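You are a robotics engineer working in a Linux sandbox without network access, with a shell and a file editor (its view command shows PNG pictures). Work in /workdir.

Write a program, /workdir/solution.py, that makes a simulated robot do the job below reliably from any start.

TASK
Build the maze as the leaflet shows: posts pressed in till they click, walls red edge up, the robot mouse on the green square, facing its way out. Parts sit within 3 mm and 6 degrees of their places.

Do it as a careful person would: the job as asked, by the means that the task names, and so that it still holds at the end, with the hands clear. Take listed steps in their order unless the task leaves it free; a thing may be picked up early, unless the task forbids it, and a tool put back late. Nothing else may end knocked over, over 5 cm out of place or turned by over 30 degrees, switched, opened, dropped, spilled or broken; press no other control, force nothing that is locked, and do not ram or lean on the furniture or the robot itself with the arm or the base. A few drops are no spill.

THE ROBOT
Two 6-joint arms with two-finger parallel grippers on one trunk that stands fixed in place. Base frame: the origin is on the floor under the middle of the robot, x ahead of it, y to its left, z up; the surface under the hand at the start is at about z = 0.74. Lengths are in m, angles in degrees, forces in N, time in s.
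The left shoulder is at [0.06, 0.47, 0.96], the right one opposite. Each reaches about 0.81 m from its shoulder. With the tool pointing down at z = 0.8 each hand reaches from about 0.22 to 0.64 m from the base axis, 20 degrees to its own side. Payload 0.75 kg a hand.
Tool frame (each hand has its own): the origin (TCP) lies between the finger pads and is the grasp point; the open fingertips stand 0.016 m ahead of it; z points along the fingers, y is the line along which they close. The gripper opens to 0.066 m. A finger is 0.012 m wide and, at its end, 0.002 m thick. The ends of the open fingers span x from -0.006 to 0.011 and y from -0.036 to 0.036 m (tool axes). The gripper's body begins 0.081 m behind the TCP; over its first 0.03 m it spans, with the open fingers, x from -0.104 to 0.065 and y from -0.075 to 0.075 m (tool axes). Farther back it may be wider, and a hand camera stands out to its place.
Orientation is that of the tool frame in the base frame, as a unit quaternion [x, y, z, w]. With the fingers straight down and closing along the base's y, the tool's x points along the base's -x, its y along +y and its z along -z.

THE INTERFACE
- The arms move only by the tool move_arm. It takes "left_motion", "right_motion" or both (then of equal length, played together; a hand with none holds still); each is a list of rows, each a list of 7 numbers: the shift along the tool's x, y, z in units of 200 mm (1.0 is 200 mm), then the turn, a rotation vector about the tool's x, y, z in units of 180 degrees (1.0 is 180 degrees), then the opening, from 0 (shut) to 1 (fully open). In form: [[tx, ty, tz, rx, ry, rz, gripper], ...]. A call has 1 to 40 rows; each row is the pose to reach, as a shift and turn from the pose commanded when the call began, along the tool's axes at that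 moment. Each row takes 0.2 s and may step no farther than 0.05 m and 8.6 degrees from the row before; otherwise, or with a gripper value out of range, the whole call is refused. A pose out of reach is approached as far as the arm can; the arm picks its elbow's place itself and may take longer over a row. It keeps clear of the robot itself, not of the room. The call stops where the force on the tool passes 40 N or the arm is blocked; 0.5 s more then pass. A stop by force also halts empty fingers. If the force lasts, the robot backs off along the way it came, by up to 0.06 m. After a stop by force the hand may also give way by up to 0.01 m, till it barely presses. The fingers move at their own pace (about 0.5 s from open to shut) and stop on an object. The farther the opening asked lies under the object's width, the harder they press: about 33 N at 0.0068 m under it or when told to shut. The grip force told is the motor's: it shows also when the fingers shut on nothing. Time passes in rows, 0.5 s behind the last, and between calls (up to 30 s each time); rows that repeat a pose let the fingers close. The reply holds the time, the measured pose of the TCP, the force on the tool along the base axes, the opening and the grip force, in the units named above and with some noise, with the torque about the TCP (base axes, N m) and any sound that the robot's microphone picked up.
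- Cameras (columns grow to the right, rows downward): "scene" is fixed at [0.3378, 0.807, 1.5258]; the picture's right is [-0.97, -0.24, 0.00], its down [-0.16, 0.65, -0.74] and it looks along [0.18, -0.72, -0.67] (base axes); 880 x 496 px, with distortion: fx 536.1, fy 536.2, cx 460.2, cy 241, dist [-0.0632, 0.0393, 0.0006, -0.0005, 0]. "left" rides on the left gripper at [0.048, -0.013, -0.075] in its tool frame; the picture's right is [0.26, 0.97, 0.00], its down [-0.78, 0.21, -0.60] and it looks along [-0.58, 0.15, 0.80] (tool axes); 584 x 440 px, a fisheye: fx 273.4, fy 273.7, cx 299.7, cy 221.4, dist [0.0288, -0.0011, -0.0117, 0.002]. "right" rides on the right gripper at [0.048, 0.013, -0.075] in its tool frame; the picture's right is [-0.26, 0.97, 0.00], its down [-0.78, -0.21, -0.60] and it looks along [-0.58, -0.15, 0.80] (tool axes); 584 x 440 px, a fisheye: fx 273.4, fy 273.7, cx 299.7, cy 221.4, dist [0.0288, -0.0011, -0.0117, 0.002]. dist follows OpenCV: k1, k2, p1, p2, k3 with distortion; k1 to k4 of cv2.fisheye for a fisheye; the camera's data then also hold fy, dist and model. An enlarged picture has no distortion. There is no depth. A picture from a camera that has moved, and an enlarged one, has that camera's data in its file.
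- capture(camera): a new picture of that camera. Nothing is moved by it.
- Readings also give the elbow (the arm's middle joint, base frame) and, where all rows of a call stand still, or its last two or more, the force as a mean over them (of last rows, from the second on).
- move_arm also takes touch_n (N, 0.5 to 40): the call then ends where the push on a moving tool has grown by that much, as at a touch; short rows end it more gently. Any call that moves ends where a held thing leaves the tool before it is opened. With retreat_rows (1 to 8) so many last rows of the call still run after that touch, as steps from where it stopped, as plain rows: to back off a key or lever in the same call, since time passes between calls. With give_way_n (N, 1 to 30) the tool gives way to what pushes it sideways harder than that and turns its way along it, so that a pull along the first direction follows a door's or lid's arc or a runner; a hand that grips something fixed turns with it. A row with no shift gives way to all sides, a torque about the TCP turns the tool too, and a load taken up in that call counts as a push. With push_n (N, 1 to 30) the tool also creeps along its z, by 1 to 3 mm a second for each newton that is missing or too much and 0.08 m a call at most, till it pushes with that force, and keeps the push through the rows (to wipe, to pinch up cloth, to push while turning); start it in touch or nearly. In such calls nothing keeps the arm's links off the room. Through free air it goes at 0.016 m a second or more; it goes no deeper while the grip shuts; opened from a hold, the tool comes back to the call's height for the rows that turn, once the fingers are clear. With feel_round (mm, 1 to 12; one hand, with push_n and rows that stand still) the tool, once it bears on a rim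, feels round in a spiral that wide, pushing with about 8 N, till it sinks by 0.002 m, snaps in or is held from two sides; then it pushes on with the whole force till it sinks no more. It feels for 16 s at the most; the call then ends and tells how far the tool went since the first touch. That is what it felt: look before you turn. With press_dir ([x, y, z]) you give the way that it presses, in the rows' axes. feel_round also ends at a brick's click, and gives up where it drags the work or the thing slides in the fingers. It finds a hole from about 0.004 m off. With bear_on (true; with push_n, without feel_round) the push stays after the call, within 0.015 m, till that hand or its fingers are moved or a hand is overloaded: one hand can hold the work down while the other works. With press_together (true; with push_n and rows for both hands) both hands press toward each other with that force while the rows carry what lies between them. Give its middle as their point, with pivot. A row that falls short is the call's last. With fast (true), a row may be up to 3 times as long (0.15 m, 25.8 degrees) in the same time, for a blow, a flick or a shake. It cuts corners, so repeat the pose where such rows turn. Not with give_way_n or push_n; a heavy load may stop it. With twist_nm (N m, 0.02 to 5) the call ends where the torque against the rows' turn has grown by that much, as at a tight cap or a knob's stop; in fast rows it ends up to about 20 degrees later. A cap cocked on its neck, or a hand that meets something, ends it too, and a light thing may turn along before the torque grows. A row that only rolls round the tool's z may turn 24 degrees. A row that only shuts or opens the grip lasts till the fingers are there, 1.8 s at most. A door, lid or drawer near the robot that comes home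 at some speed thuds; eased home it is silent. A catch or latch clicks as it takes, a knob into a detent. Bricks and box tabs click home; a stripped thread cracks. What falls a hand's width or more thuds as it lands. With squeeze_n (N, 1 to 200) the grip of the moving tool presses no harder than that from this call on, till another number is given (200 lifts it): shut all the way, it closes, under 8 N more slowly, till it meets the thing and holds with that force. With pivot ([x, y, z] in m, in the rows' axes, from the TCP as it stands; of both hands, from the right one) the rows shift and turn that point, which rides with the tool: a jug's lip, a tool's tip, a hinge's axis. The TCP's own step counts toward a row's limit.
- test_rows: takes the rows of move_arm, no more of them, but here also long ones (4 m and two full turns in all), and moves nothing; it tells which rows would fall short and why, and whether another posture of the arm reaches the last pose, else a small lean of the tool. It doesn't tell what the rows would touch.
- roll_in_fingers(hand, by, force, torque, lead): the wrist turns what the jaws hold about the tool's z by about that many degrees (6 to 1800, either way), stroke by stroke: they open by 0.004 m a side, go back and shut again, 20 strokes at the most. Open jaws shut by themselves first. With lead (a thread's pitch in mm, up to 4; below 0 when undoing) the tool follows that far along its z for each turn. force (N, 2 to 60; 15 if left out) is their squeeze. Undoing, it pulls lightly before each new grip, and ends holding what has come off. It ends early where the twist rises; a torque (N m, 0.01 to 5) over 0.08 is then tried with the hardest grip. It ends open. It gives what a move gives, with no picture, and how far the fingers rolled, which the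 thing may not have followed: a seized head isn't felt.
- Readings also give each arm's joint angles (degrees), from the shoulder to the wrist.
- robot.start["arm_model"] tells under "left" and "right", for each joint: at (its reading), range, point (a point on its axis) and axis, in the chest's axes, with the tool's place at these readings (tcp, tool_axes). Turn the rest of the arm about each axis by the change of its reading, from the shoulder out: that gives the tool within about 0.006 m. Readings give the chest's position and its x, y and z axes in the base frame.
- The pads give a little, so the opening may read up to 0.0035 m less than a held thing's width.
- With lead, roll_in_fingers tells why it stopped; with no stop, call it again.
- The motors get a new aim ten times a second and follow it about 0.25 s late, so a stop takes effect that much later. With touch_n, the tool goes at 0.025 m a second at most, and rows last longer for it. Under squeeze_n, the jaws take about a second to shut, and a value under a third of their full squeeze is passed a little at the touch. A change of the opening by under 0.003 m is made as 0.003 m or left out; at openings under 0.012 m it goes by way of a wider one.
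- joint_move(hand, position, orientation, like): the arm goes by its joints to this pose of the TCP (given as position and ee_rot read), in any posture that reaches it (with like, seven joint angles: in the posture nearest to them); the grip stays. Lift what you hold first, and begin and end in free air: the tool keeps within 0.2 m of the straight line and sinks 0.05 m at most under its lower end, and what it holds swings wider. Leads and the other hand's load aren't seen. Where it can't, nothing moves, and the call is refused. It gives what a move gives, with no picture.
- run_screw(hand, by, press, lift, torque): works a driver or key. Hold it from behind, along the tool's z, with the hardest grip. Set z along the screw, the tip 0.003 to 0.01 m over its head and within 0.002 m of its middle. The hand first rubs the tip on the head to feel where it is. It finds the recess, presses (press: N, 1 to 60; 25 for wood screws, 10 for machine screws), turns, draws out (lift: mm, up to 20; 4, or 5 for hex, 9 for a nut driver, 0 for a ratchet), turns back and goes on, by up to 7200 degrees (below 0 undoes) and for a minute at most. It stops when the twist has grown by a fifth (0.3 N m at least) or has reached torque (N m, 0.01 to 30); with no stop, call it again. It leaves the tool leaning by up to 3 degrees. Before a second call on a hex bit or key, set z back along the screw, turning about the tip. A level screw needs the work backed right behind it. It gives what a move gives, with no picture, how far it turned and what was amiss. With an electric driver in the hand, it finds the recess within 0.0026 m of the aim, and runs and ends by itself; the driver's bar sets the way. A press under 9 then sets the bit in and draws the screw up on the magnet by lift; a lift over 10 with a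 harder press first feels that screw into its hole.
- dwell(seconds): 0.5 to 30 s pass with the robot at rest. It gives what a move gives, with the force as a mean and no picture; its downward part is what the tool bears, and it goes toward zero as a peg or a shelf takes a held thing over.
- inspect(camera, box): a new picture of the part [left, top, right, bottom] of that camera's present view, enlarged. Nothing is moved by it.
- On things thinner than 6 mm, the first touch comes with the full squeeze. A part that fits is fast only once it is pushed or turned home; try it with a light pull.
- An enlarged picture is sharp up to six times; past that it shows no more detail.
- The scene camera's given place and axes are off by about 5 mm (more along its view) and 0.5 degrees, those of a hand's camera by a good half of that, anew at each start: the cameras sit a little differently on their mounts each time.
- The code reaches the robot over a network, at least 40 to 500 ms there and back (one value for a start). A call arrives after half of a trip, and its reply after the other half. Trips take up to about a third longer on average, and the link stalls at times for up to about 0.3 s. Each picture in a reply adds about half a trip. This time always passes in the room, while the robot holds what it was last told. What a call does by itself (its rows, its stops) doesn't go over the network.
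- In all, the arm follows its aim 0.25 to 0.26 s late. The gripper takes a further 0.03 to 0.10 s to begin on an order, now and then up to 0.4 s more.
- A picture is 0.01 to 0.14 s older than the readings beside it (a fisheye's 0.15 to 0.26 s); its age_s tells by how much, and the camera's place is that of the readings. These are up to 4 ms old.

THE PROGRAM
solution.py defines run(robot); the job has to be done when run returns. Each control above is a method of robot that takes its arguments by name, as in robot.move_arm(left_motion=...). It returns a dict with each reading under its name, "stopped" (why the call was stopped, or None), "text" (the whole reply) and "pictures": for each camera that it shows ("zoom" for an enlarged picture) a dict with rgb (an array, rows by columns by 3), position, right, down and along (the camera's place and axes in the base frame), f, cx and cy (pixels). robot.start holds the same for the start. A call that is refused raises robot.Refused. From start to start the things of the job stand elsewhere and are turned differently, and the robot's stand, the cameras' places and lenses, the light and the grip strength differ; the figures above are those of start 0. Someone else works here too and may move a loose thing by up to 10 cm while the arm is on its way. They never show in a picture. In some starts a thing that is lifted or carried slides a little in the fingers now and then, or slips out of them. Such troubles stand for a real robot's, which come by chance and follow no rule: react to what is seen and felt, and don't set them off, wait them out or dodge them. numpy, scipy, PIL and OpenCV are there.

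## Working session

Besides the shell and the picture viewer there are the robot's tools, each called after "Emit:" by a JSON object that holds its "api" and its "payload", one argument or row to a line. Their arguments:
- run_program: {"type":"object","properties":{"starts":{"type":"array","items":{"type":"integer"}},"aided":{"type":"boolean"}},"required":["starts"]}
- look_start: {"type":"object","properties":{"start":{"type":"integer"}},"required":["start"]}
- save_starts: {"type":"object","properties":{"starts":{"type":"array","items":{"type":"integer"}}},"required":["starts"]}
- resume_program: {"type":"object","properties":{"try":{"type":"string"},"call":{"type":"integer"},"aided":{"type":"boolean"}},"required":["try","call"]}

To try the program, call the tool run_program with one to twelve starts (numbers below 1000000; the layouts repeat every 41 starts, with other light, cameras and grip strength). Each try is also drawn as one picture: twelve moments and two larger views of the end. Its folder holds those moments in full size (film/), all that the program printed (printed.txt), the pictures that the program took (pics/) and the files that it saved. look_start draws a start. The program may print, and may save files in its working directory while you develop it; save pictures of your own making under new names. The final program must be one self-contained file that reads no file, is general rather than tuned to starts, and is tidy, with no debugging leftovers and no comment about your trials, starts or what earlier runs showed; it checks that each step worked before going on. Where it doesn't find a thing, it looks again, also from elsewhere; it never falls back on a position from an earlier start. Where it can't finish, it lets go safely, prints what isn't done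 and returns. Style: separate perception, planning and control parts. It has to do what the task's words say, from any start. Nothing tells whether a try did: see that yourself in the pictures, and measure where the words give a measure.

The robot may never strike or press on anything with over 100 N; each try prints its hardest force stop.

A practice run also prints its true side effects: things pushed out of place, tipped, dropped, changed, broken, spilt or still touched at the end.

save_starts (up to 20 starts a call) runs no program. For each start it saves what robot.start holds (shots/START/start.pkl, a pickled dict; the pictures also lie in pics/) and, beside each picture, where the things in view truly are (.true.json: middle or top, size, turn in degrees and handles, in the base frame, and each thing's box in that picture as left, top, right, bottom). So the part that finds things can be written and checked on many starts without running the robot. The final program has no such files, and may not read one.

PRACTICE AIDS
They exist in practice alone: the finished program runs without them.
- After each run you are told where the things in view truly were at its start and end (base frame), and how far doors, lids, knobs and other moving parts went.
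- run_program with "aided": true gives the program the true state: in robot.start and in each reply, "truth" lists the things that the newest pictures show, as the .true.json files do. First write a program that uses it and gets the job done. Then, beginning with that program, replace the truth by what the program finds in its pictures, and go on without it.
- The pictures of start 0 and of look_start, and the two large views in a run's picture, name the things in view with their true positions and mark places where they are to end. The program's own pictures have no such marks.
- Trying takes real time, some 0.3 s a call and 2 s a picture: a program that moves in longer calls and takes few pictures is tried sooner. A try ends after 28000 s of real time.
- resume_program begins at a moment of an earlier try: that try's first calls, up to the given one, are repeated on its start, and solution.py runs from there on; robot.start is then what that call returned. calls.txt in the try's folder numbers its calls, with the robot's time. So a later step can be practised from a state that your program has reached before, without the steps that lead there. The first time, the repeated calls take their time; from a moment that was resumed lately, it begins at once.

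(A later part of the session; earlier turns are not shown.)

```bash
cd /workdir; wc -l src/*.py; ls runs | tail -12; cat src/40_plan.py
```

```text
   194 src/00_head.py
   231 src/10_kit.py
   235 src/20_vision.py
   341 src/25_finders.py
   141 src/30_arm.py
   367 src/40_plan.py
   306 src/50_control.py
   631 src/60_job.py
  2446 total
061_start6
061_start8
062_start10
062_start14
062_start18
062_start19
063_start1
063_start13
063_start14
063_start15
063_start18
063_start7


# ----------------------------------------------------------------------------
# Planning
# ----------------------------------------------------------------------------

RELAY_COST, HANDOVER_COST = 5.0, 9.0
GAP = 7 * MM
HOVER = 40 * MM
SKEWS = (0, 10, -10, 20, -20, 30, -30, 38, -38)


class Shape:
    """The room that a hand takes up, in its tool frame."""

    def __init__(self, side):
        tip, root = box((-2.5, 9), (0, 2.5), (16, 17)), box((-33, 35), (6.5, 28), (-58, -57))
        finger = np.where(np.arange(8)[:, None] % 2, tip.corners, root.corners)
        blocks = [(finger * [1, s, 1], s, (7, 2, 15)) for s in (1, -1)]
        blocks += [(slab(profile, ys), 0, counts) for profile, ys, counts in (
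            ([(-22, -104), (-22, -72), (22, -104), (22, -72)], (-75, 75), (3, 9, 2)),
            ([(42, -82), (55, -69), (54, -94), (66, -81)], (-13 * side - 11, -13 * side + 11), (3, 3, 3)),
            ([(-111, -114), (-99, -91), (-50, -146), (-36, -122)], (-24, 24), (6, 4, 3)),
            ([(-35, -230), (-35, -104), (35, -230), (35, -104)], (-40, 40), (3, 3, 5)))]
        skins = [skin(corners, counts) for corners, _, counts in blocks]
        self.blocks = [(Solid(corners), s) for corners, s, _ in blocks]
        self.points = np.vstack(skins)
        self.sides = np.concatenate([np.full(len(points), block[1]) for points, block in zip(skins, blocks)])
        self.margins = np.clip(0.05 * (PINCH[2] - self.points[:, 2]), 0, 6 * MM)

    def solids(self, tool, opening):
        return [solid.at(tool @ pose(side * opening / 2 * EY)) for solid, side in self.blocks]

    def clearance(self, tools, openings, solids, limit=16 * MM):
        """For each pose of the tool, how far the hand keeps from the solids."""
        spread = np.multiply.outer(np.broadcast_to(openings, len(tools)) / 2, self.sides)
        points = self.points @ tools[:, :3, :3].transpose(0, 2, 1) + tools[:, None, :3, 3]
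        points += spread[..., None] * tools[:, None, :3, 1]
        gaps = distances(points.reshape(-1, 3), solids, limit).reshape(len(tools), len(self.points))
        return (gaps - self.margins).min(1)


class Place:
    """Where a part may be put.

    The part meets its seat when it is still entry above T.  Each stop is a
    pose, seen from T, in which it may be let go, with the cost of doing so.
    Where there is no seat, it has to be let go within the tolerance.
    """

    def __init__(self, T, entry=0.0, stops=(), tolerance=10 * MM):
        self.pose, self.entry, self.tolerance = T, entry, tolerance
        self.stops = stops or [(np.eye(4), 0.0)]


def tilted(height, tilt, pivot):
    """A part raised by some millimetres and tilted by some degrees about a point on its axis."""
    return pose((height + pivot) * MM * EZ, rot(np.array(tilt) * DEG)) @ pose(-pivot * MM * EZ)


def hole(point, kind):
    """A peg slides in by itself once it is in the hole, a round one even if it leans."""
    stops = [(pose(1.5 * MM * EZ), 0.0), (pose(4 * MM * EZ), 1.5)]
    if kind is BEACON:
        stops += [(tilted(5.5, angle * EY, -7), 2 + (angle / 5) ** 2) for angle in (-10, -7, -4, 0, 4, 7, 10)]
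    return Place(pose(point), kind.peg, stops)


def slots(T):
    """A wall slides home by itself, so it may be let go early, even a little tilted."""
    stops = [(pose(height * MM * EZ), height / 30) for height in (0, 10, 20, 28)]
    stops += [(tilted(31, angle * EX, 6), 1.5 + (angle / 6) ** 2) for angle in (-12, -10, -7, -4, 4, 7, 10, 12)]
    return Place(T, HEIGHT, stops)


class Options:
    """The cheapest way found so far to use each of a number of grasps."""

    def __init__(self, count):
        self.costs = np.full(count, np.inf)
        self.tools, self.parts = np.zeros((count, 4, 4)), np.zeros((count, 4, 4))
        self.openings = np.zeros(count)

    def consider(self, hand, solids, own, T, tools, widths, openings, costs):
        """Weigh these poses of the tool, open and shut, for a part at T with its own solids."""
        def cheaper(index, costs):
            return index[costs < self.costs[index]], costs[costs < self.costs[index]]

        index, costs = cheaper(np.arange(len(costs)), costs)
        index, costs = cheaper(index, costs + effort(hand, tools[index], pose(HOVER * EZ) @ tools[index]))
        gaps = np.minimum(hand.shape.clearance(tools[index], openings[index], solids + own),
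                          hand.shape.clearance(tools[index], widths[index], solids) + 1 * MM)
        index, costs = cheaper(index, costs + crowding(gaps))
        self.costs[index], self.parts[index] = costs, T
        self.tools[index], self.openings[index] = tools[index], openings[index]

    def shun(self, pinches):
        """Make the grasps dearer that pinch near these points."""
        for pinch in pinches:
            away = np.linalg.norm(self.tools[:, :3] @ np.r_[PINCH, 1] - pinch, axis=1)
            self.costs += 6 * np.exp(-(away / (10 * MM)) ** 2)


def beyond(excess, scale):
    return (np.maximum(excess, 0) / scale) ** 2


def strain(hand, q):
    """How bad a posture is: near the end of a joint's range, or with a straight wrist."""
    lift, elbow, roll, bend, spin = np.degrees(q[..., 1:]).T
    fine = ((q > hand.low) & (q < hand.high)).all(-1) & (lift < 68.3) & (bend > 18) & (elbow < 150)
    cost = (beyond(lift - 50, 10) + beyond(lift - 64.5, 1) + beyond(40 - bend, 12) + beyond(bend - 105, 10)
            + (roll / 140) ** 4 + (spin / 150) ** 4)
    return np.where(fine, cost, np.inf)


def effort(hand, tools, approaches):
    """The strain of going from each approach to its pose of the tool."""
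    if not len(tools):
        return np.zeros(0)
    q, before = hand.model.inverse(tools), hand.model.inverse(approaches)
    smooth = (np.abs(q - before) < 35 * DEG).all(1)
    return np.where(smooth, np.maximum(strain(hand, q), strain(hand, before)), np.inf)


def crowding(gaps):
    return np.where(gaps > 1.5 * MM, beyond(6 * MM - gaps, 2.5 * MM), np.inf)


def sight(tools):
    """A hand's camera sees a thing and its seat best when the hand leans forward a little."""
    lean = np.degrees(np.arctan2(-tools[:, 2, 0], -tools[:, 2, 2]))
    return beyond(15 - lean, 25) + beyond(lean - 35, 25)


def ways_to_take(hand, kind, T, solids, skews=(0,)):
    """How the hand can pick up a part at T.

    A part that is free turns into the grip, so the hand may come askew.  One
    that lies is pinched a little above its middle, to keep off the floor.
    """
    options, lying = Options(len(kind.grasps)), abs(T[2, 2]) < 0.8
    own = placed(T, kind.solids)
    turns = [(axis, angle) for angle in skews for axis in range(1 + bool(angle))]
    gaps = (GAP, 4 * MM) if tilt_of(T) > 10 * DEG else (GAP,)
    for (axis, angle), twin, gap in itertools.product(turns, kind.twins, gaps):
        tools = T @ twin @ kind.grasps
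        pinches = tools[:, :3, 3] + tools[:, :3, :3] @ PINCH + 2 * MM * lying * EZ
        about = unit(np.cross(tools[:, :3, 1], EZ)) if axis else np.tile(EZ, (len(tools), 1))
        tools[:, :3, :3] = Rotation.from_rotvec(about * angle * DEG).as_matrix() @ tools[:, :3, :3]
        tools[:, :3, 3] = pinches - tools[:, :3, :3] @ PINCH
        slant = abs(np.sin(angle * DEG))
        openings = np.minimum(kind.widths + 2 * gap + (16 if lying else 36) * MM * slant, FULL_OPENING)
        fine = (tools[:, 2, 2] < -0.3) & (lying * axis * slant * kind.widths < 6 * MM)
        costs = np.where(fine, kind.risks + 0.5 * sight(tools) + (angle / 11) ** 2, np.inf)
        options.consider(hand, solids, own, T @ twin, tools, kind.widths, openings, costs)
    return options


def ways_to_put(hand, kind, place, solids, grasps, widths):
    """How the hand can put the part down, for each of the grasps."""
    options = Options(len(grasps))
    for (stop, cost), twin in itertools.product(place.stops, kind.twins):
        T = place.pose @ twin @ stop
        tools = T @ grasps
        costs = np.where(tools[:, 2, 2] < -0.3, cost + sight(tools), np.inf)
        options.consider(hand, solids, [], T, tools, widths, widths + 10 * MM, costs)
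    return options


class Route:
    """The ways to get a part of some kind to its goal.

    No hand reaches both sides of the table, and few grasps suit both ends of
    a way, so the part may be set down at a relay or handed over in the air.
    """

    def __init__(self, hands, kind, goal, relays, meetings, solids):
        self.hands, self.kind, self.solids, self.meetings = hands, kind, solids, meetings
        self.places = [goal] + relays
        puts = {hand: np.array([ways_to_put(hand, kind, place, solids, kind.grasps, kind.widths).costs
                                for place in self.places]) for hand in hands}
        takes = {hand: np.array([ways_to_take(hand, kind, place.pose, solids).costs for place in relays])
                 for hand in hands if relays}
        self.onward, self.attempts = np.r_[0, [np.inf] * len(relays)], np.zeros(len(self.places))
        for _ in range(3):
            self.values = {hand: (puts[hand] + self.onward[:, None]).min(0) for hand in hands}
            if relays:
                self.onward[1:] = RELAY_COST + np.min([takes[hand] + self.values[hand] for hand in hands], axis=(0, 2))

    def pick(self, choices):
        """The best of the choices, each a hand and its options: its cost, its number and the grasp's."""
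        ranks = [(options.costs + self.values[hand], n) for n, (hand, options) in enumerate(choices)]
        best = min((costs.min(), n, costs.argmin()) for costs, n in ranks)
        if best[0] < 2 * HANDOVER_COST:
            return best
        trials = sorted((cost, n, k) for n, (_, options) in enumerate(choices)
                        for k, cost in enumerate(options.costs) if np.isfinite(cost))
        for depth, count in ((1, 200), (2, 12)):
            for cost, n, k in trials[::max(1, len(trials) // count)]:
                cost += self.handover(choices[n][0], self.kind.grasps[k], self.kind.widths[k], depth, best[0] - cost)[0]
                best = min(best, (cost, n, k))
            if np.isfinite(best[0]):
                break
        return best

    def put(self, hand, grasp, width):
        """The best place for a part that is held: cost, place, the part's pose and the opening.

        Each attempt makes a place dearer, so that a way that fails is not tried for ever.
        """
        ways = [ways_to_put(hand, self.kind, place, self.solids, grasp[None], np.array([width]))
                for place in self.places]
        costs = np.array([way.costs[0] for way in ways]) + self.onward + self.attempts ** 2
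        n = costs.argmin()
        self.attempts[n] += 1
        return costs[n], self.places[n], ways[n].parts[0], ways[n].openings[0]

    def handover(self, giver, grasp, width, depth, limit):
        """The best handover under a limit: cost, the part's pose, the taker's grasp and its width."""
        kind, taker, best = self.kind, giver.other, (np.inf, None, None, None)
        grasps = (kind.twins[:, None] @ kind.grasps).reshape(-1, 4, 4)
        widths = np.tile(kind.widths, len(kind.twins))
        costs = np.tile(kind.risks + (self.values[taker] if depth == 1 else 0), len(kind.twins))
        index = np.flatnonzero((costs + HANDOVER_COST < limit) & (grasps[:, :3, 2] @ grasp[:3, 2] < 0.45))
        if not len(index):
            return best
        held = giver.shape.solids(grasp, width + 2 * GAP)
        costs = costs[index] + crowding(taker.shape.clearance(grasps[index], widths[index] + 2 * GAP, held))
        costs += crowding(taker.shape.clearance(grasps[index], widths[index] + 2 * GAP, kind.solids) + 2 * MM)
        back = pose(-HOVER * EZ)
        poses = self.meetings @ pose(-kind.middle)
        giving = effort(giver, poses @ grasp, poses @ grasp @ back)
        poses, giving = poses[np.isfinite(giving)], giving[np.isfinite(giving)]
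        order = costs.argsort()[:np.isfinite(costs).sum()]
        for n in order[:12] if depth == 1 else order[::max(1, len(order) // 25)]:
            new, cost = grasps[index[n]], costs[n] + HANDOVER_COST
            limit = min(limit, best[0])
            if cost + giving.min(initial=np.inf) >= limit:
                break
            if depth > 1:
                cost += self.handover(taker, new, widths[index[n]], depth - 1, limit - cost)[0]
            totals = cost + giving + effort(taker, poses @ new, poses @ new @ back)
            near = totals.argsort()[:min(30, (totals < limit).sum())]
            for hand, tools in ((giver, poses[near] @ grasp), (taker, poses[near] @ new)):
                totals[near] += crowding(hand.shape.clearance(tools, FULL_OPENING, self.solids, 40 * MM) - 25 * MM)
            if len(near) and totals[near].min() < limit:
                best = (totals[near].min(), poses[near[totals[near].argmin()]], new, widths[index[n]])
        return best


def meeting_poses(points):
    turns = Rotation.random(700, random_state=1).as_matrix()
    return np.array([pose(point, turn) for point in points for turn in turns])


def fingertip_poses(point, leans, rolls):
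    """Poses of the tool with the shut fingertips on the point."""
    tools = np.array([tool_pose((0, 0, 0), heading * DEG, lean * DEG, roll * DEG)
                      for heading in range(-120, 121, 15) for lean in leans for roll in rolls])
    tools[:, :3, 3] = point - tools[:, :3, :3] @ FINGERTIP
    return tools


def touching(hand, tools, solids):
    """The cost of each of these poses for a shut hand."""
    costs = effort(hand, tools, pose(HOVER * EZ) @ tools)
    index = np.flatnonzero(np.isfinite(costs))
    costs[index] += crowding(hand.shape.clearance(pose(5 * MM * EZ) @ tools[index], 0.0, solids))
    return costs


def way_to_press(hands, point, solids):
    """The hand, and its pose with the shut fingertips on the point."""
    tools = fingertip_poses(point, range(10, 61, 5), [0])
    costs = np.array([touching(hand, tools, solids) + sight(tools) for hand in hands])
    n, k = np.unravel_index(costs.argmin(), costs.shape)
    if not np.isfinite(costs[n, k]):
        raise Trouble("no hand can press there")
    return hands[n], tools[k]


def top_of(kind, T):
    """The point of a part's surface that lies above its middle."""
    column = apply(T, kind.middle) + np.outer(np.arange(50, -5, -0.5) * MM, EZ)
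    return column[(distances(column, [kind.hull.at(T)], 1 * MM) <= 0).argmax()]


def way_to_drag(hands, kind, T, solids):
    """How to drag a part by its top to where it can be picked up: cost, hand, its pose and the shift."""
    standing = [solid for solid in solids if solid.high[2] > 1 * MM]
    points, tools = apply(T, kind.points), fingertip_poses(top_of(kind, T), range(0, 61, 10), (-20, 0, 20))
    room, best = distances(points, standing, 30 * MM).min(), (np.inf, None, None, None)
    for angle in np.arange(0, 360, 20) * DEG:
        costs = np.array([touching(hand, tools, solids) for hand in hands])
        for length in np.arange(10, 81, 10) * MM:
            shift = length * rot(angle * EZ)[0]
            gap = distances(points + shift, standing, 30 * MM).min()
            if gap < min(room, 2 * MM) - 1.5 * MM:
                break
            ends = np.array([touching(hand, pose(shift) @ tools, solids) for hand in hands])
            costs = np.maximum(costs, ends)
            cost = costs.min() + length / (40 * MM) + beyond(10 * MM - gap, 5 * MM)
            if cost < best[0]:
                takes = [ways_to_take(hand, kind, pose(shift) @ T, solids, (0, 20, -20)) for hand in hands]
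                cost += min(50 + 3 * ends.min() - length / (10 * MM), *(options.costs.min() for options in takes))
            if cost < best[0]:
                n, k = np.unravel_index(costs.argmin(), costs.shape)
                best = (cost, hands[n], tools[k], shift)
    return best


def way_to_see(hand, point, distance, solids, eyes):
    """A posture in which the hand's camera looks down on the point, and not from where the eyes were."""
    headings = np.arange(-180, 180, 15) * DEG
    tools = np.array([tool_pose((0, 0, 0), angle, lean * DEG) for angle in headings for lean in range(-10, 51, 10)])
    rays = tools[:, :3, :3] @ rot(-12 * DEG * EY)[:, 2]
    tools[:, :3, 3] = point - distance * rays - tools[:, :3, :3] @ hand.model.mount[:3, 3]
    q = hand.model.inverse(tools)
    costs = np.nan_to_num(strain(hand, q) + 0.3 * np.abs(q - hand.q).sum(1), nan=np.inf, posinf=np.inf)
    costs += 8 * (1 + rays[:, 2]) + crowding(hand.shape.clearance(tools, FULL_OPENING, solids, 30 * MM) - 15 * MM)
    costs += 8 * hidden(point - distance * rays, point + 3 * MM * EZ, solids)
    for eye in eyes:
        costs += 10 * np.exp(-(np.linalg.norm(rays - unit(point - eye), axis=1) / 0.45) ** 2)
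    return q[costs.argmin()] if np.isfinite(costs.min()) else None


def straight_way(hand, start, goal, level):
    """Joint positions that keep the tool on a straight line, but not below a level."""
    def bent(q, point):
        for _ in range(4):
            T, J = hand.model.forward(q)
            A = J[:3, :3]
            q = q + np.r_[np.linalg.solve(A.T @ A + 1e-4 * np.eye(3), A.T @ (point - T[:3, 3])), 0, 0, 0]
        return q

    a, b = hand.model.tool(start), hand.model.tool(goal)
    count = 2 + int(max(apart(a, b)[0] / 0.045, np.abs(goal - start).max() / (12 * DEG)))
    points = np.linspace(a[:3, 3], b[:3, 3], count)
    way = [bent(q, np.r_[x, y, max(z, level)]) for q, (x, y, z) in zip(np.linspace(start, goal, count), points)]
    return way[int(a[2, 3] >= level):count - int(b[2, 3] >= level)] + [goal]


def way_there(hand, goal, solids, load):
    """The lowest way to the goal on which the hand and its load keep clear of everything."""
    best = (-np.inf, None)
    pace = np.array([1.5, 1.5, 2, 4, 4, 6]) * DEG
    for via, level in itertools.product(([], [hand.home]), np.array([0, 60, 80, 95, 110, 130, 160, 200]) * MM):
        stations = [hand.q] + via + [goal]
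        way = [q for a, b in zip(stations, stations[1:]) for q in straight_way(hand, a, b, level)]
        path = [np.linspace(a, b, 2 + int(np.abs((b - a) / pace).max())) for a, b in zip([hand.q] + way, way)]
        tools = np.array([hand.model.tool(q) for q in np.vstack(path)])
        gaps = hand.shape.clearance(tools, hand.opening, solids, 30 * MM)
        if load is not None:
            points = load @ tools[:, :3, :3].transpose(0, 2, 1) + tools[:, None, :3, 3]
            gaps = np.minimum(gaps, distances(points.reshape(-1, 3), solids, 30 * MM).reshape(len(tools), -1).min(1))
        covered = np.r_[0, np.cumsum(np.linalg.norm(np.diff(tools[:, :3, 3], axis=0), axis=1))]
        needed = np.minimum(gaps[0] + 0.2 * covered, gaps[-1] + 0.2 * (covered[-1] - covered)) - 2 * MM
        spare = (gaps - np.minimum(needed, 20 * MM)).min()
        if spare > best[0]:
            best = (spare, way)
        if spare >= 0:
            break
    trace('  way', hand.name, level / MM, len(via), best[0] / MM, len(best[1]))  # dbg
    if best[0] < -8 * MM:
        raise Trouble(f"the {hand.name} hand has no free way")
    return best[1]
```

```bash
cd /workdir; cat src/60_job.py
```

```text
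# ----------------------------------------------------------------------------
# The job
# ----------------------------------------------------------------------------

# Stances of the left hand, as position, heading and lean: high over the table
# in the base frame, and then all around the board.
TABLE_HEIGHT = 0.74
OVERVIEWS = [((.44, .15, 1.0), -45, 25), ((.46, .08, 1.02), -20, 10), ((.38, .2, 1.0), -10, 35),
             ((.48, .25, 1.0), -80, 30)]
CALIBRATION_STANCES = [((-.12, .12, .16), -40, 10), ((-.1, .1, .13), -5, 20), ((-.08, .1, .13), -80, 25),
                       ((-.08, .05, .12), -85, 50), ((-.04, .04, .12), -40, 50), ((-.04, .1, .12), 0, 45),
                       ((-.12, .1, .11), -20, -10), ((-.06, .14, .12), -110, 10), ((-.1, .05, .11), -45, 25)]
LOOKOUTS = [(0, 0.3), (0.15, 0.32), (0.15, -0.29), (0, -0.29), (-0.16, -0.27), (-0.16, 0.3), (-0.22, 0), (0, 0),
            (0.05, 0.45), (0.05, -0.45), (0.08, 0.11), (0.08, -0.11), (-0.08, 0.11), (-0.08, -0.11),
            (-0.3, 0.11), (-0.3, -0.11), (-0.3, 0.32), (-0.3, -0.32), (-0.17, 0.46), (-0.17, -0.46)]
CLEARING = np.array([-0.21, 0, TABLE])


class Step:
    """One part's place in the leaflet, and the part that fills it."""

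    def __init__(self, kind, where, place):
        self.kind, self.place, self.name = kind, place, f"{kind.name} {where}"
        self.part, self.route, self.done = None, None, False
        self.tries, self.drags = 0, 0

    def reopen(self):
        self.done, self.part.clicked, self.tries = False, False, 0

    def met(self, T, slack=0.0):
        """Whether a part at T sits in this place; a post may still want pressing, a hole sets its turn."""
        gap = gap6(T, self.kind.like(self.place.pose, T))
        level = abs(gap[2]) < (3.5 * MM if self.kind is POST else 2 * MM) + slack
        turn = tilt_of(T) / 1.5 if self.kind.pegged else np.linalg.norm(gap[3:])
        return level and np.linalg.norm(gap[:2]) < 1.8 * MM + slack and turn < 3.5 * DEG + slack * DEG / MM


def leaflet():
    return ([Step(POST, f"at {point}", hole(grid(*point), POST)) for point in POST_HOLES]
            + [Step(WALL, f"from {a} to {b}", slots(wall_place(a, b))) for a, b in WALL_LINES]
            + [Step(BEACON, "on the gold square", hole(grid(*GOLD_CELL), BEACON)),
               Step(MOUSE, "on the green square", Place(pose(grid(*GREEN_CELL) - 0.5 * MM * EX), tolerance=1 * MM))])


class Builder:
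    """Carries out the leaflet's steps and checks each of them."""

    def __init__(self, robot):
        self.robot, self.scene, self.steps = robot, Scene(), leaflet()
        self.hands = left, right = [Hand(robot, name) for name in ("left", "right")]
        left.other, right.other = right, left
        self.meetings = meeting_poses([(-0.16, 0, 0.1)])

    # Getting ready

    def prepare(self):
        for hand in self.hands:
            hand.jump(hand.chain.forward(hand.home)[0])
        for hand in self.hands:
            self.find_bearings(hand)
            self.calibrate(hand)
            self.park(hand)
        self.scene.fixtures.append(box((-400, 215), (-700, 700), (0, 855)).at(self.hands[0].model.base))

    def find_bearings(self, hand):
        """Look for the board from high above the table."""
        for stance in OVERVIEWS:
            hand.travel([hand.solve(hand.stance(*stance))[0]], rest=3)
            view = hand.picture()
            fit = find_board(view, TABLE_HEIGHT)
            trace('first', fit and (fit.agree, fit.seen))  # dbg
            if fit:
                base = upright((0, 0, 0), yaw_of(fit.pose @ inv(view.told)))
                base[:3, 3] = fit.pose[:3, 3] - (base @ view.told)[:3, 3]
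                hand.model.restart(base)
                hand.model.add(hand.q, fit)
                return
        raise Trouble(f"the {hand.name} hand's camera does not find the maze base")

    def calibrate(self, hand):
        """Learn the arm's errors by looking at the board from many sides."""
        for stance in 2 * CALIBRATION_STANCES:
            self.go(hand, hand.solve(hand.stance(*stance))[0], rest=3)
            whole, fit = hand.picture(), None
            for whole.pose in scattered(whole.pose, np.repeat([3 * MM, 1 * DEG], 3), 5):
                fit = better(fit, register([whole], RIM_SOLIDS, 0.02, 0.1, (16, 10, 6, 3)))
            middle = hand.picture(apply(hand.tool, PINCH))
            whole.pose = middle.pose = fit.pose
            fit = register([whole, middle], RIM_SOLIDS, 0.02, 0.1, (4, 3))
            trace('cal', fit.agree, fit.seen, gap6(fit.pose, hand.model.camera(hand.q))[:3] / MM)  # dbg
            if fit.convinces(0.6, 150):
                hand.model.add(hand.q, fit)
            if len(hand.model.sightings) > len(CALIBRATION_STANCES):
                m = hand.model; trace('calib', m.offsets / DEG, m.values[6:9] / MM, m.values[9:12] / DEG, log6(inv(m.base))[:3] / MM, log6(inv(m.base))[3:] / DEG)  # dbg
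                return
        raise Trouble(f"the {hand.name} hand's camera does not see the maze base well enough")

    # Moving about

    def load(self, hand):
        return next((part for part in self.scene.parts if part.hand is hand), None)

    def obstacles(self, hand):
        other = hand.other
        near = other.shape.solids(other.tool, other.opening) if other.model.sightings else []
        return self.scene.solids(self.load(hand)) + near

    def way(self, hand, q):
        part = self.load(hand)
        return way_there(hand, q, self.obstacles(hand), apply(part.held, part.kind.points) if part else None)

    def go(self, hand, q, rest=0):
        hand.travel(self.way(hand, q), rest=rest)

    def reach(self, hand, tool, rest=0):
        """Go to a pose, ending with an onward move."""
        q = hand.model.inverse(tool[None])[0]
        if not np.isfinite(q).all():
            raise Trouble(f"the {hand.name} hand does not reach so far")
        q = np.clip(q, hand.low, hand.high)
        hand.travel(self.way(hand, q - ONWARD) + [q], 0.025 if self.load(hand) else 0.04, rest)

    def hover(self, hand, tool, height, rest=3):
        """Go to where the way down to a pose begins."""
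        inward = -(3 * MM + SLANT * height) * hand.bearings(tool[:3, 3])[0]
        self.reach(hand, pose(inward) @ raised(tool, height), rest)

    def park(self, hand):
        if np.abs(hand.q - hand.home).max() > 10 * DEG:
            self.go(hand, hand.home)
            hand.jump(hand.chain.forward(hand.aim)[0])

    # Looking

    def look_at(self, point, distance, eyes=()):
        """A free hand's view of the point, from another side than from the eyes."""
        for hand in sorted(self.hands, key=lambda hand: -hand.side * point[1]):
            if not self.load(hand):
                if not self.load(hand.other):
                    self.park(hand.other)
                q = way_to_see(hand, point, distance, self.obstacles(hand), eyes)
                if q is not None:
                    hand.opening = FULL_OPENING
                    self.go(hand, q, rest=3)
                    view = hand.picture(point)
                    self.orient(hand, view)
                    return view
        return None

    def survey(self):
        """Look over the table until every part is accounted for, first where a lost one was last."""
        last = [tuple(part.pose[:2, 3]) for part in self.scene.missing() if part.pose is not None]
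        spots = sorted(2 * last + LOOKOUTS, key=lambda spot: min((math.dist(spot, p) for p in last), default=0))
        eyes = {spot: [] for spot in spots}
        for number, spot in enumerate(3 * spots):
            if not self.scene.missing():
                return
            for hand in filter(self.load, self.hands):
                self.park(hand)
            point = np.r_[spot, 0.0]
            view = self.look_at(point, 0.26, eyes[spot])
            trace('survey', np.array(spot) / MM, view is not None)  # dbg
            if view:
                eyes[spot].append(view.eye)
                placed_parts = [step.part for step in self.steps if step.done]
                self.scene.recheck(view, [part for part in self.scene.parts if last and part not in placed_parts])
                self.scene.discover(view, point)
                for part in self.scene.missing():
                    if part.pose is not None or number >= 2 * len(spots):
                        any(self.scrutinise(part, T, [view]) for T in suspects(part.kind, view, point, self.scene.solids()))
        if self.scene.missing():
            raise Hopeless(f"a {self.scene.missing()[0].kind.name} is nowhere to be seen")

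    def scrutinise(self, part, T, views):
        """Look from several sides for a part near T, and note where it is.  Returns whether it is there."""
        kind, solids = part.kind, self.scene.solids(part)
        part.lose()
        while len(views) < 4:
            view = self.look_at(apply(T, kind.middle), 0.24, [view.eye for view in views])
            if not view:
                break
            views = views + [view]
            if len(views) < 2:
                continue
            fit, sureness = pin_down(kind, views, T, solids)
            T = fit.pose
            keep('pin', ([vdump(v) for v in views], kind.name, T, [s.corners for s in solids]))  # dbg
            trace('scrutinise', kind.name, len(views), fit.agree, fit.seen, 'sure', sureness, T[:3, 3] / MM, credible(kind, fit, views, solids, 0.66), true_gap(self.robot, kind, T))  # dbg
            if credible(kind, fit, views, solids, 0.66) and (sureness > 0.3 or len(views) == 4):
                self.scene.enter(part, T)
                part.certain = True
                return True
            if not fit.convinces(0.5):
                break
        return False

    def orient(self, hand, view):
        """Correct where the hand is by the board's edges in its picture."""
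        fit = register([view], self.scene.solids(), 1.5 * MM, 0.4 * DEG, (8, 5, 3))
        self.note = ('board', fit.agree, fit.seen, gap6(fit.pose, view.pose)[:3] / MM)  # dbg
        if fit.convinces(0.5, 40):
            hand.model.add(hand.q, fit)
            view.pose = hand.model.camera(hand.q)

    def locate(self, hand, part, spread):
        """See anew where a part is that the hand is about to take."""
        kind = part.kind
        view = hand.picture(apply(part.pose, kind.middle), 140 if kind is WALL else 90)
        if part.hand:
            view.blinds += part.hand.shape.solids(inv(view.pose) @ part.hand.tool, part.hand.width)
        fit = refit_part(kind, view, part.pose, spread, self.scene.solids(part))
        keep('locate', (vdump(view), kind.name, part.pose, fit.pose))  # dbg
        trace('locate', kind.name, fit.agree, fit.seen, fit.pose[:3, 3] / MM, 'moved', gap6(fit.pose, part.pose) / [MM, MM, MM, DEG, DEG, DEG], true_gap(self.robot, kind, fit.pose))  # dbg
        if fit.convinces():
            part.pose = fit.pose
        return fit.convinces()

    def examine(self, hand, part, twice=False):
        """See how the part sits in the fingers, and where the hand is over the board.

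        The hand's own camera judges depth badly, so the other one may look too.
        """
        if hand.width < 0.5 * part.width:
            raise Trouble(f"the {part.kind.name} has slipped out of the {hand.name} hand")
        guesses, width = [part.held], hand.width + 1 * MM
        if part.kind is POST and abs(width - part.width) > 1.3 * MM:
            guesses, part.width = rolled(part.held, width), width
            part.held = guesses[0]
        view = hand.picture((apply(hand.tool, PINCH) + apply(hand.tool @ part.held, np.zeros(3))) / 2)
        own = view.at(hand.model.mount)
        fit = held_part(part.kind, own, guesses)
        keep('held', (vdump(view), part.kind.name, hand.tool @ part.held, hand.tool @ fit.pose))  # dbg
        slip = gap6(fit.pose, part.held) / [MM, MM, MM, DEG, DEG, DEG]  # dbg
        if fit.convinces():
            part.held = flush_post(own, fit.pose) if part.kind is POST and part.width < 15 * MM else fit.pose
        self.orient(hand, view)
        part.pose = hand.tool @ part.held
        trace('examine', fit.agree, fit.seen, 'slip', slip, *self.note, 'at', part.pose[:3, 3] / MM, true_gap(self.robot, part.kind, part.pose))  # dbg
        middle = apply(part.pose, part.kind.middle)
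        side = self.look_at(middle, 0.2, [view.eye, middle + EZ]) if twice else None
        if side:
            side.blinds += hand.shape.solids(inv(side.pose) @ hand.tool, hand.width)
            both = held_in_both(part.kind, view, side, [part.pose, hand.tool @ guesses[0]], self.scene.solids(part))
            keep('both', (vdump(view), vdump(side), part.kind.name, part.pose, hand.tool @ guesses[0], both.pose, [s.corners for s in self.scene.solids(part)]))  # dbg
            trace('both', both.agree, both.seen, 'moved', gap6(both.pose, part.pose) / [MM, MM, MM, DEG, DEG, DEG], *self.note, 'from', unit(side.eye - middle), true_gap(self.robot, part.kind, both.pose))  # dbg
            self.park(hand.other)
            if both.convinces(0.55):
                part.pose, part.held = both.pose, inv(hand.tool) @ both.pose
                return True
        return fit.convinces()

    def check(self, hand, part):
        """See where a part that was let go has come to rest."""
        kind = part.kind
        view = hand.picture(apply(part.pose, kind.middle), 140)
        self.orient(hand, view)
        solids = self.scene.solids(part)
        fit = fit_part(kind, view, scattered(part.pose, 0.3 * RESTING, 8), RESTING, solids, 4 * MM)
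        if not fit.convinces(0.8):
            fit = better(fit, refit_part(kind, view, part.pose, ASKEW, solids))
        keep('check', (vdump(view), kind.name, part.pose, fit.pose))  # dbg
        trace('check', kind.name, fit.agree, fit.seen, fit.pose[:3, 3] / MM, 'moved', gap6(fit.pose, part.pose) / [MM, MM, MM, DEG, DEG, DEG], true_gap(self.robot, kind, fit.pose))  # dbg
        if fit.convinces(0.5) and apart(fit.pose, part.pose)[0] < 4 * MM and colour_evidence(kind, view, fit.pose, solids) > -0.12:
            part.pose, part.certain = fit.pose, False
        elif not self.scrutinise(part, part.pose, []):
            raise Trouble(f"the {kind.name} is not where it was put")

    # Handling

    def take(self, hand, part, tool, opening, grasp, width):
        """Pick up a part that stands or lies somewhere."""
        self.park(hand.other)
        hand.opening = opening
        expected, planned = part.pose, inv(part.pose) @ tool
        top = apply(part.pose, part.kind.points)[:, 2].max()
        height = top + 20 * MM + abs(tool[2, 1]) * opening / 2 - apply(tool, PINCH)[2]
        self.hover(hand, tool, height)
        if not self.locate(hand, part, RESTING):
            part.lose()
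            raise Trouble(f"the {part.kind.name} is no longer there")
        if (apart(part.pose, expected) > [9 * MM, 9 * DEG]).any():
            raise Trouble(f"the {part.kind.name} has been moved")
< truncated lines 285-326 >
...rn
            unseen += not seen
        if unseen > 3:
            self.lay_down(hand, part)
        raise Trouble(f"the {part.kind.name} does not hang right in the {hand.name} hand")

    def lower(self, hand, part, place, stop):
        """Bring the part down to the stop, feeling for its seat if it has one."""
        foot = -part.kind.peg * EZ
        end, rise = apply(stop, foot), (place.pose[2, 3] + place.entry - stop[2, 3]) * stop[:3, 2]
        mouth, planned, bias = end + rise, part.held, np.zeros(3)
        out, side, _ = hand.bearings(mouth)
        for attempt, aside in enumerate(np.array([0, 0, 1, -1, 2, -2]) * MM):
            self.line_up(hand, part, pose(rise - 3 * MM * out) @ stop, planned)
            point = apply(part.held, foot)
            if place.entry:
                hand.descend(point, mouth - 3 * MM * out + aside * side + 1 * MM * EZ, 0.7 * MM)
                if (hand.feel_in(point, mouth + aside * side, part.kind.pegged)
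                        and hand.sink(point, end[2], 8 * MM) < 4 * MM):
                    return
            else:
                hand.descend(point, mouth - bias + 1 * MM * EZ, 0.6 * MM)
                miss = (apply(hand.tool, point) - mouth) * [1, 1, 0]
                if np.linalg.norm(miss) < place.tolerance * (1 + 0.2 * attempt):
                    return
                bias += 0.6 * miss
            part.jostled = True
            hand.draw(point, np.arange(5 * MM, mouth[2] + 9 * MM - apply(hand.tool, point)[2], 7 * MM))
        raise Trouble(f"the {part.kind.name} does not go in")

    def put(self, hand, part, place, stop, opening):
        """Lower the part into its place, let go and see where it comes to rest."""
        self.park(hand.other)
        self.lower(hand, part, place, stop)
        hand.grip(opening)
        trace('release')  # dbg
        part.hand, part.pose = None, part.kind.like(place.pose, stop)
        part.clicked = "snap" in hand.sounds and part.kind is POST
        hand.draw(PINCH, [12 * MM])
        hand.glide(raised(hand.tool, 30 * MM), rest=3)
        self.check(hand, part)

    def press(self, part, strongest):
        """Press on a part's top with the shut fingertips, harder and harder until it clicks."""
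        top = apply(part.pose, HEIGHT * EZ)
        hand, tool = way_to_press(self.hands, top, self.scene.solids(part))
        self.park(hand.other)
        hand.opening = 0.0
        self.hover(hand, tool, 15 * MM, rest=1)
        hand.descend(FINGERTIP, top + 1.5 * MM * EZ, 1 * MM)
        hand.sink(FINGERTIP, top[2] - 1.5 * MM, 3 * MM)
        q = hand.q
        trace(' touch', (apply(hand.tool, FINGERTIP) - top) / MM, hand.force)  # dbg
        for force in range(6, strongest + 1, 5):
            if "snap" in hand.sounds or hand.force[2] > 32:
                break
            hand.push(FINGERTIP, -force * EZ, q)
            trace(' push', force, (apply(hand.tool, FINGERTIP) - top) / MM, hand.force, hand.sounds)  # dbg
        part.clicked = "snap" in hand.sounds
        hand.push(FINGERTIP, -1 * EZ, q)
        hand.glide(raised(hand.tool, 30 * MM), rest=0 if part.clicked else 3)
        if not part.clicked:
            self.check(hand, part)

    def drag(self, part, hand, tool, shift):
        """Pull a part that is hard to get at into the open, with the shut fingertips on its top."""
        top = apply(tool, FINGERTIP)
        trace('== DRAG', part.kind.name, top / MM, shift / MM, describe(hand, tool))  # dbg
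        self.park(hand.other)
        hand.opening = 0.0
        self.hover(hand, tool, HOVER)
        self.orient(hand, hand.picture(top))
        hand.descend(FINGERTIP, top + 1.5 * MM * EZ, 1.5 * MM)
        hand.sink(FINGERTIP, top[2] - 2 * MM, 3 * MM)
        trace(' touch', (apply(hand.tool, FINGERTIP) - top) / MM, hand.force)  # dbg
        hand.glide(pose(shift) @ hand.tool, 0.006, 1, hand.lead(FINGERTIP, -4 * EZ, hand.q))
        trace(' dragged', (apply(hand.tool, FINGERTIP) - top) / MM, hand.force)  # dbg
        part.pose = pose((apply(hand.tool, FINGERTIP) - top) * [1, 1, 0]) @ part.pose
        hand.glide(raised(hand.tool, HOVER))
        part.lose()

    def hand_over(self, giver, part, T, grasp, width):
        taker = giver.other
        self.park(taker)
        self.reach(giver, T @ inv(part.held), rest=3)
        before = part.held
        if not self.examine(giver, part) or (apart(part.held, before) > [4 * MM, 5 * DEG]).any():
            raise Trouble(f"the {part.kind.name} has slid in the fingers")
        taker.opening = width + 2 * GAP
        self.reach(taker, part.pose @ grasp @ pose(-HOVER * EZ), rest=3)
        if not self.locate(taker, part, ASKEW):
            raise Trouble(f"the {taker.name} hand does not see the {part.kind.name}")
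        tool = part.pose @ grasp
        if apart(tool, taker.tool)[1] > 2.5 * DEG:
            self.reach(taker, tool @ pose(-HOVER * EZ))
        opening = part.width + 2 * GAP
        try:
            for back, across in ((25 * MM, 2 * MM), (12 * MM, 1.5 * MM), (0, 1.2 * MM)):
                taker.settle(PINCH, apply(tool, PINCH) - back * tool[:3, 2], across + 0.1 * back)
            self.clasp(taker, part, grasp, width)
            giver.grip(opening)
        finally:
            empty = part.hand.other
            empty.glide(empty.tool @ pose(-HOVER * EZ))
        self.park(giver)
        self.examine(taker, part)

    def recover(self):
        """After a trouble, note what has slipped away and lift the hands clear."""
        reply = self.robot.dwell(seconds=1)
        for hand in self.hands:
            hand.read(reply)
            part = self.load(hand)
            if part and hand.width < 0.5 * part.width:
                part.lose()
            if apply(hand.tool, PINCH)[2] < HEIGHT + 15 * MM:
                with contextlib.suppress(Trouble):
                    if hand.draw(PINCH, [6 * MM, 14 * MM]) < 2 * MM and self.load(hand):
                        self.abandon(hand, part)
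                    hand.glide(raised(hand.tool, 40 * MM))

    def lay_down(self, hand, part):
        """Lay a part down in front of the board, just as it is held."""
        self.park(hand.other)
        points = np.vstack([apply(hand.tool @ part.held, part.kind.points), apply(hand.tool, hand.shape.points)])
        tool = pose(CLEARING + 3 * MM * EZ - points[points[:, 2].argmin()]) @ hand.tool
        self.hover(hand, tool, HOVER)
        with contextlib.suppress(Trouble):
            hand.descend(PINCH, apply(tool, PINCH), 2 * MM)
        hand.grip(min(part.width + 2 * GAP, FULL_OPENING))
        part.lose()
        hand.glide(raised(hand.tool, 60 * MM))

    def let_go(self):
        """Lay down whatever is still held and clear the hands."""
        for hand in self.hands:
            if self.load(hand):
                self.lay_down(hand, self.load(hand))
        for hand in self.hands:
            self.park(hand)

    # The leaflet's steps

    def relays(self, step):
        """Where the step's part may be set down on its way."""
        if step.kind is POST:
            return [other.place for other in self.steps if other.kind is POST and not other.part and other is not step]
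        if step.kind is BEACON:
            return []
        return [Place(upright(CLEARING, yaw * DEG)) for yaw in range(0, 360 // len(step.kind.twins), 15)]

    def seated(self, part):
        """Whether a part stands in a hole or a slot."""
        return (part.kind.pegged and tilt_of(part.pose) < 10 * DEG
                or any(step.kind is WALL is part.kind and step.met(part.pose, 4 * MM) for step in self.steps))

    def fetch(self, step):
        """Choose a part for the step, a hand and a grasp, and pick the part up."""
        kind, taken = step.kind, [other.part for other in self.steps]
        step.route = Route(self.hands, kind, step.place, self.relays(step), self.meetings, self.scene.solids(step.part))
        spares = [step.part] if step.part else [p for p in self.scene.parts if p.kind is kind and p not in taken]
        pairs = [(hand, spare) for spare in spares for hand in self.hands]
        choices = [(hand, ways_to_take(hand, kind, spare.pose, self.scene.solids(spare),
                                       (0,) if self.seated(spare) else SKEWS)) for hand, spare in pairs]
        for (_, spare), (_, options) in zip(pairs, choices):
            options.shun(spare.misgrasps)
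        cost, n, k = step.route.pick(choices)
        (hand, part), options = pairs[n], choices[n][1]
        cost = options.costs[k] if np.isfinite(cost) else np.inf
        step.part, step.route.solids = part, self.scene.solids(part)
        if cost > (12 if part.certain else 40) + 6 * step.drags and not self.seated(part):
            drag_cost, *way = way_to_drag(self.hands, kind, part.pose, step.route.solids)
            if drag_cost + 3 < cost and step.drags < 6:
                step.drags += 1
                self.drag(part, *way)
                return
        if not np.isfinite(cost):
            part.lose()
            raise Trouble(f"no hand gets at the {kind.name}")
        part.pose = options.parts[k]
        trace('== TAKE', kind.name, part.pose[:3, 3] / MM, describe(hand, options.tools[k]), apply(kind.grasps[k], PINCH) / MM, 'skew', np.linalg.norm(gap6(options.tools[k], part.pose @ kind.grasps[k])[3:]) / DEG, 'cost', options.costs[k])  # dbg
        self.take(hand, part, options.tools[k], options.openings[k], kind.grasps[k], kind.widths[k])
        checkpoint(self, 'taken')  # dbg

    def carry(self, step):
        """Take the part that is held one leg further: to its place, a relay or the other hand."""
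        part = step.part
        hand, grasp = part.hand, inv(part.held)
        cost, place, stop, opening = step.route.put(hand, grasp, part.width)
        for depth, limit in ((1, 2 * HANDOVER_COST), (2, np.inf)):
            if cost >= limit:
                other_cost, T, new, width = step.route.handover(hand, grasp, part.width, depth, cost)
                if other_cost < cost:
                    trace('== HANDOVER', other_cost, describe(hand, T @ grasp), describe(hand.other, T @ new))  # dbg
                    self.hand_over(hand, part, T, new, width)
                    return
        if np.isfinite(cost):
            trace('== PUT', part.kind.name, 'goal' if place is step.place else 'relay', stop[:3, 3] / MM, describe(hand, stop @ grasp), 'cost', cost)  # dbg
            self.put(hand, part, place, stop, opening)
        else:
            self.lay_down(hand, part)

    def advance(self, step):
        """Do the next thing that the step needs."""
        self.survey()
        part = step.part
        if not part:
            self.fetch(step)
        elif part.hand:
            self.carry(step)
        elif part.clicked:
            # A post that has clicked stays, even if it was only set down on its way.
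            filled = min(self.steps, key=lambda other: apart(other.place.pose, part.pose)[0])
            step.part, filled.part, filled.done = None, part, True
        elif not step.met(part.pose, 0.3 * MM * step.tries):
            nearly = step.met(part.pose, 4 * MM)
            if nearly and not part.certain:
                self.scrutinise(part, part.pose, [])
            else:
                step.tries += nearly and step.tries < 3
                self.fetch(step)
        elif step.kind is POST and step.tries < 3:
            step.tries += 1
            self.press(part, 36)
        else:
            step.done = True

    def attempt(self, name, action, *arguments):
        """Do something, and recover if it ends in a trouble.  Returns whether it went smoothly."""
        try:
            action(*arguments)
            return True
        except Trouble as trouble:
            trace('TROUBLE', trouble)  # dbg
            print(f"{name}: {trouble}")
            self.recover()
            checkpoint(self, 'recovered')  # dbg
            return False

    def popped(self):
        """Whether a post was heard popping out; the step of the nearest one is then reopened."""
        posts = [step for step in self.steps if step.kind is POST and step.done]
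        pullers = [hand for hand in self.hands if posts and "pop" in hand.sounds]
        for hand in pullers:
            step = min(posts, key=lambda step: apart(step.place.pose, hand.tool)[0])
            step.part.lose()
            step.reopen()
        return bool(pullers)

    def install(self, step):
        """Work at the step, with a limit to moves and to troubles.  Returns whether the next may follow."""
        troubles = 0
        for _ in range(30):
            for hand in self.hands:
                hand.sounds = ""
            troubles += not self.attempt(step.name, self.advance, step)
            if self.popped() or troubles > 5:
                break
            if step.done:
                checkpoint(self, 'built')  # dbg
                return True
        return False

    def review(self):
        """Look over what is built, and reopen the steps whose parts are not in place."""
        self.let_go()
        self.survey()
        unseen = [step for step in self.steps if step.done]
        while unseen:
            step = unseen[0]
            view = self.look_at(step.place.pose[:3, 3] + HEIGHT * EZ, 0.2)
            if not view:
                raise Hopeless(f"no hand gets a view of the {step.name}")
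            for other in list(unseen):
                part, solids = other.part, self.scene.solids(other.part)
                fit = fit_part(part.kind, view, scattered(part.pose, 0.2 * RESTING, 4), RESTING, solids, 3 * MM)
                trace('review', other.name, fit.agree, fit.seen, gap6(fit.pose, other.kind.like(other.place.pose, fit.pose)) / [MM, MM, MM, DEG, DEG, DEG])  # dbg
                if credible(part.kind, fit, [view], solids, 0.62) and other.met(fit.pose, 0.9 * MM):
                    unseen.remove(other)
            if step in unseen:
                unseen.remove(step)
                if not (self.scrutinise(step.part, step.part.pose, [view]) and step.met(step.part.pose, 0.9 * MM)):
                    step.reopen()

    def build(self):
        """Take the open steps in order; review the maze at the end and whenever a step goes badly."""
        for _ in range(10):
            all(self.install(step) for step in self.steps if not step.done)
            if self.attempt("review", self.review) and all(step.done for step in self.steps):
                return


def run(robot):
    builder = Builder(robot)
    try:
        builder.prepare()
        checkpoint(builder, 'prepared')  # dbg
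        builder.build()
    except (Trouble, Hopeless, robot.Refused) as reason:
        print(f"Giving up: {reason}")
    try:
        builder.let_go()
    except (Trouble, robot.Refused) as reason:
        print(f"The hands could not be cleared: {reason}")
    undone = [step.name for step in builder.steps if not step.done]
    print("Not done: " + ", ".join(undone) if undone else "The maze is built.")
```

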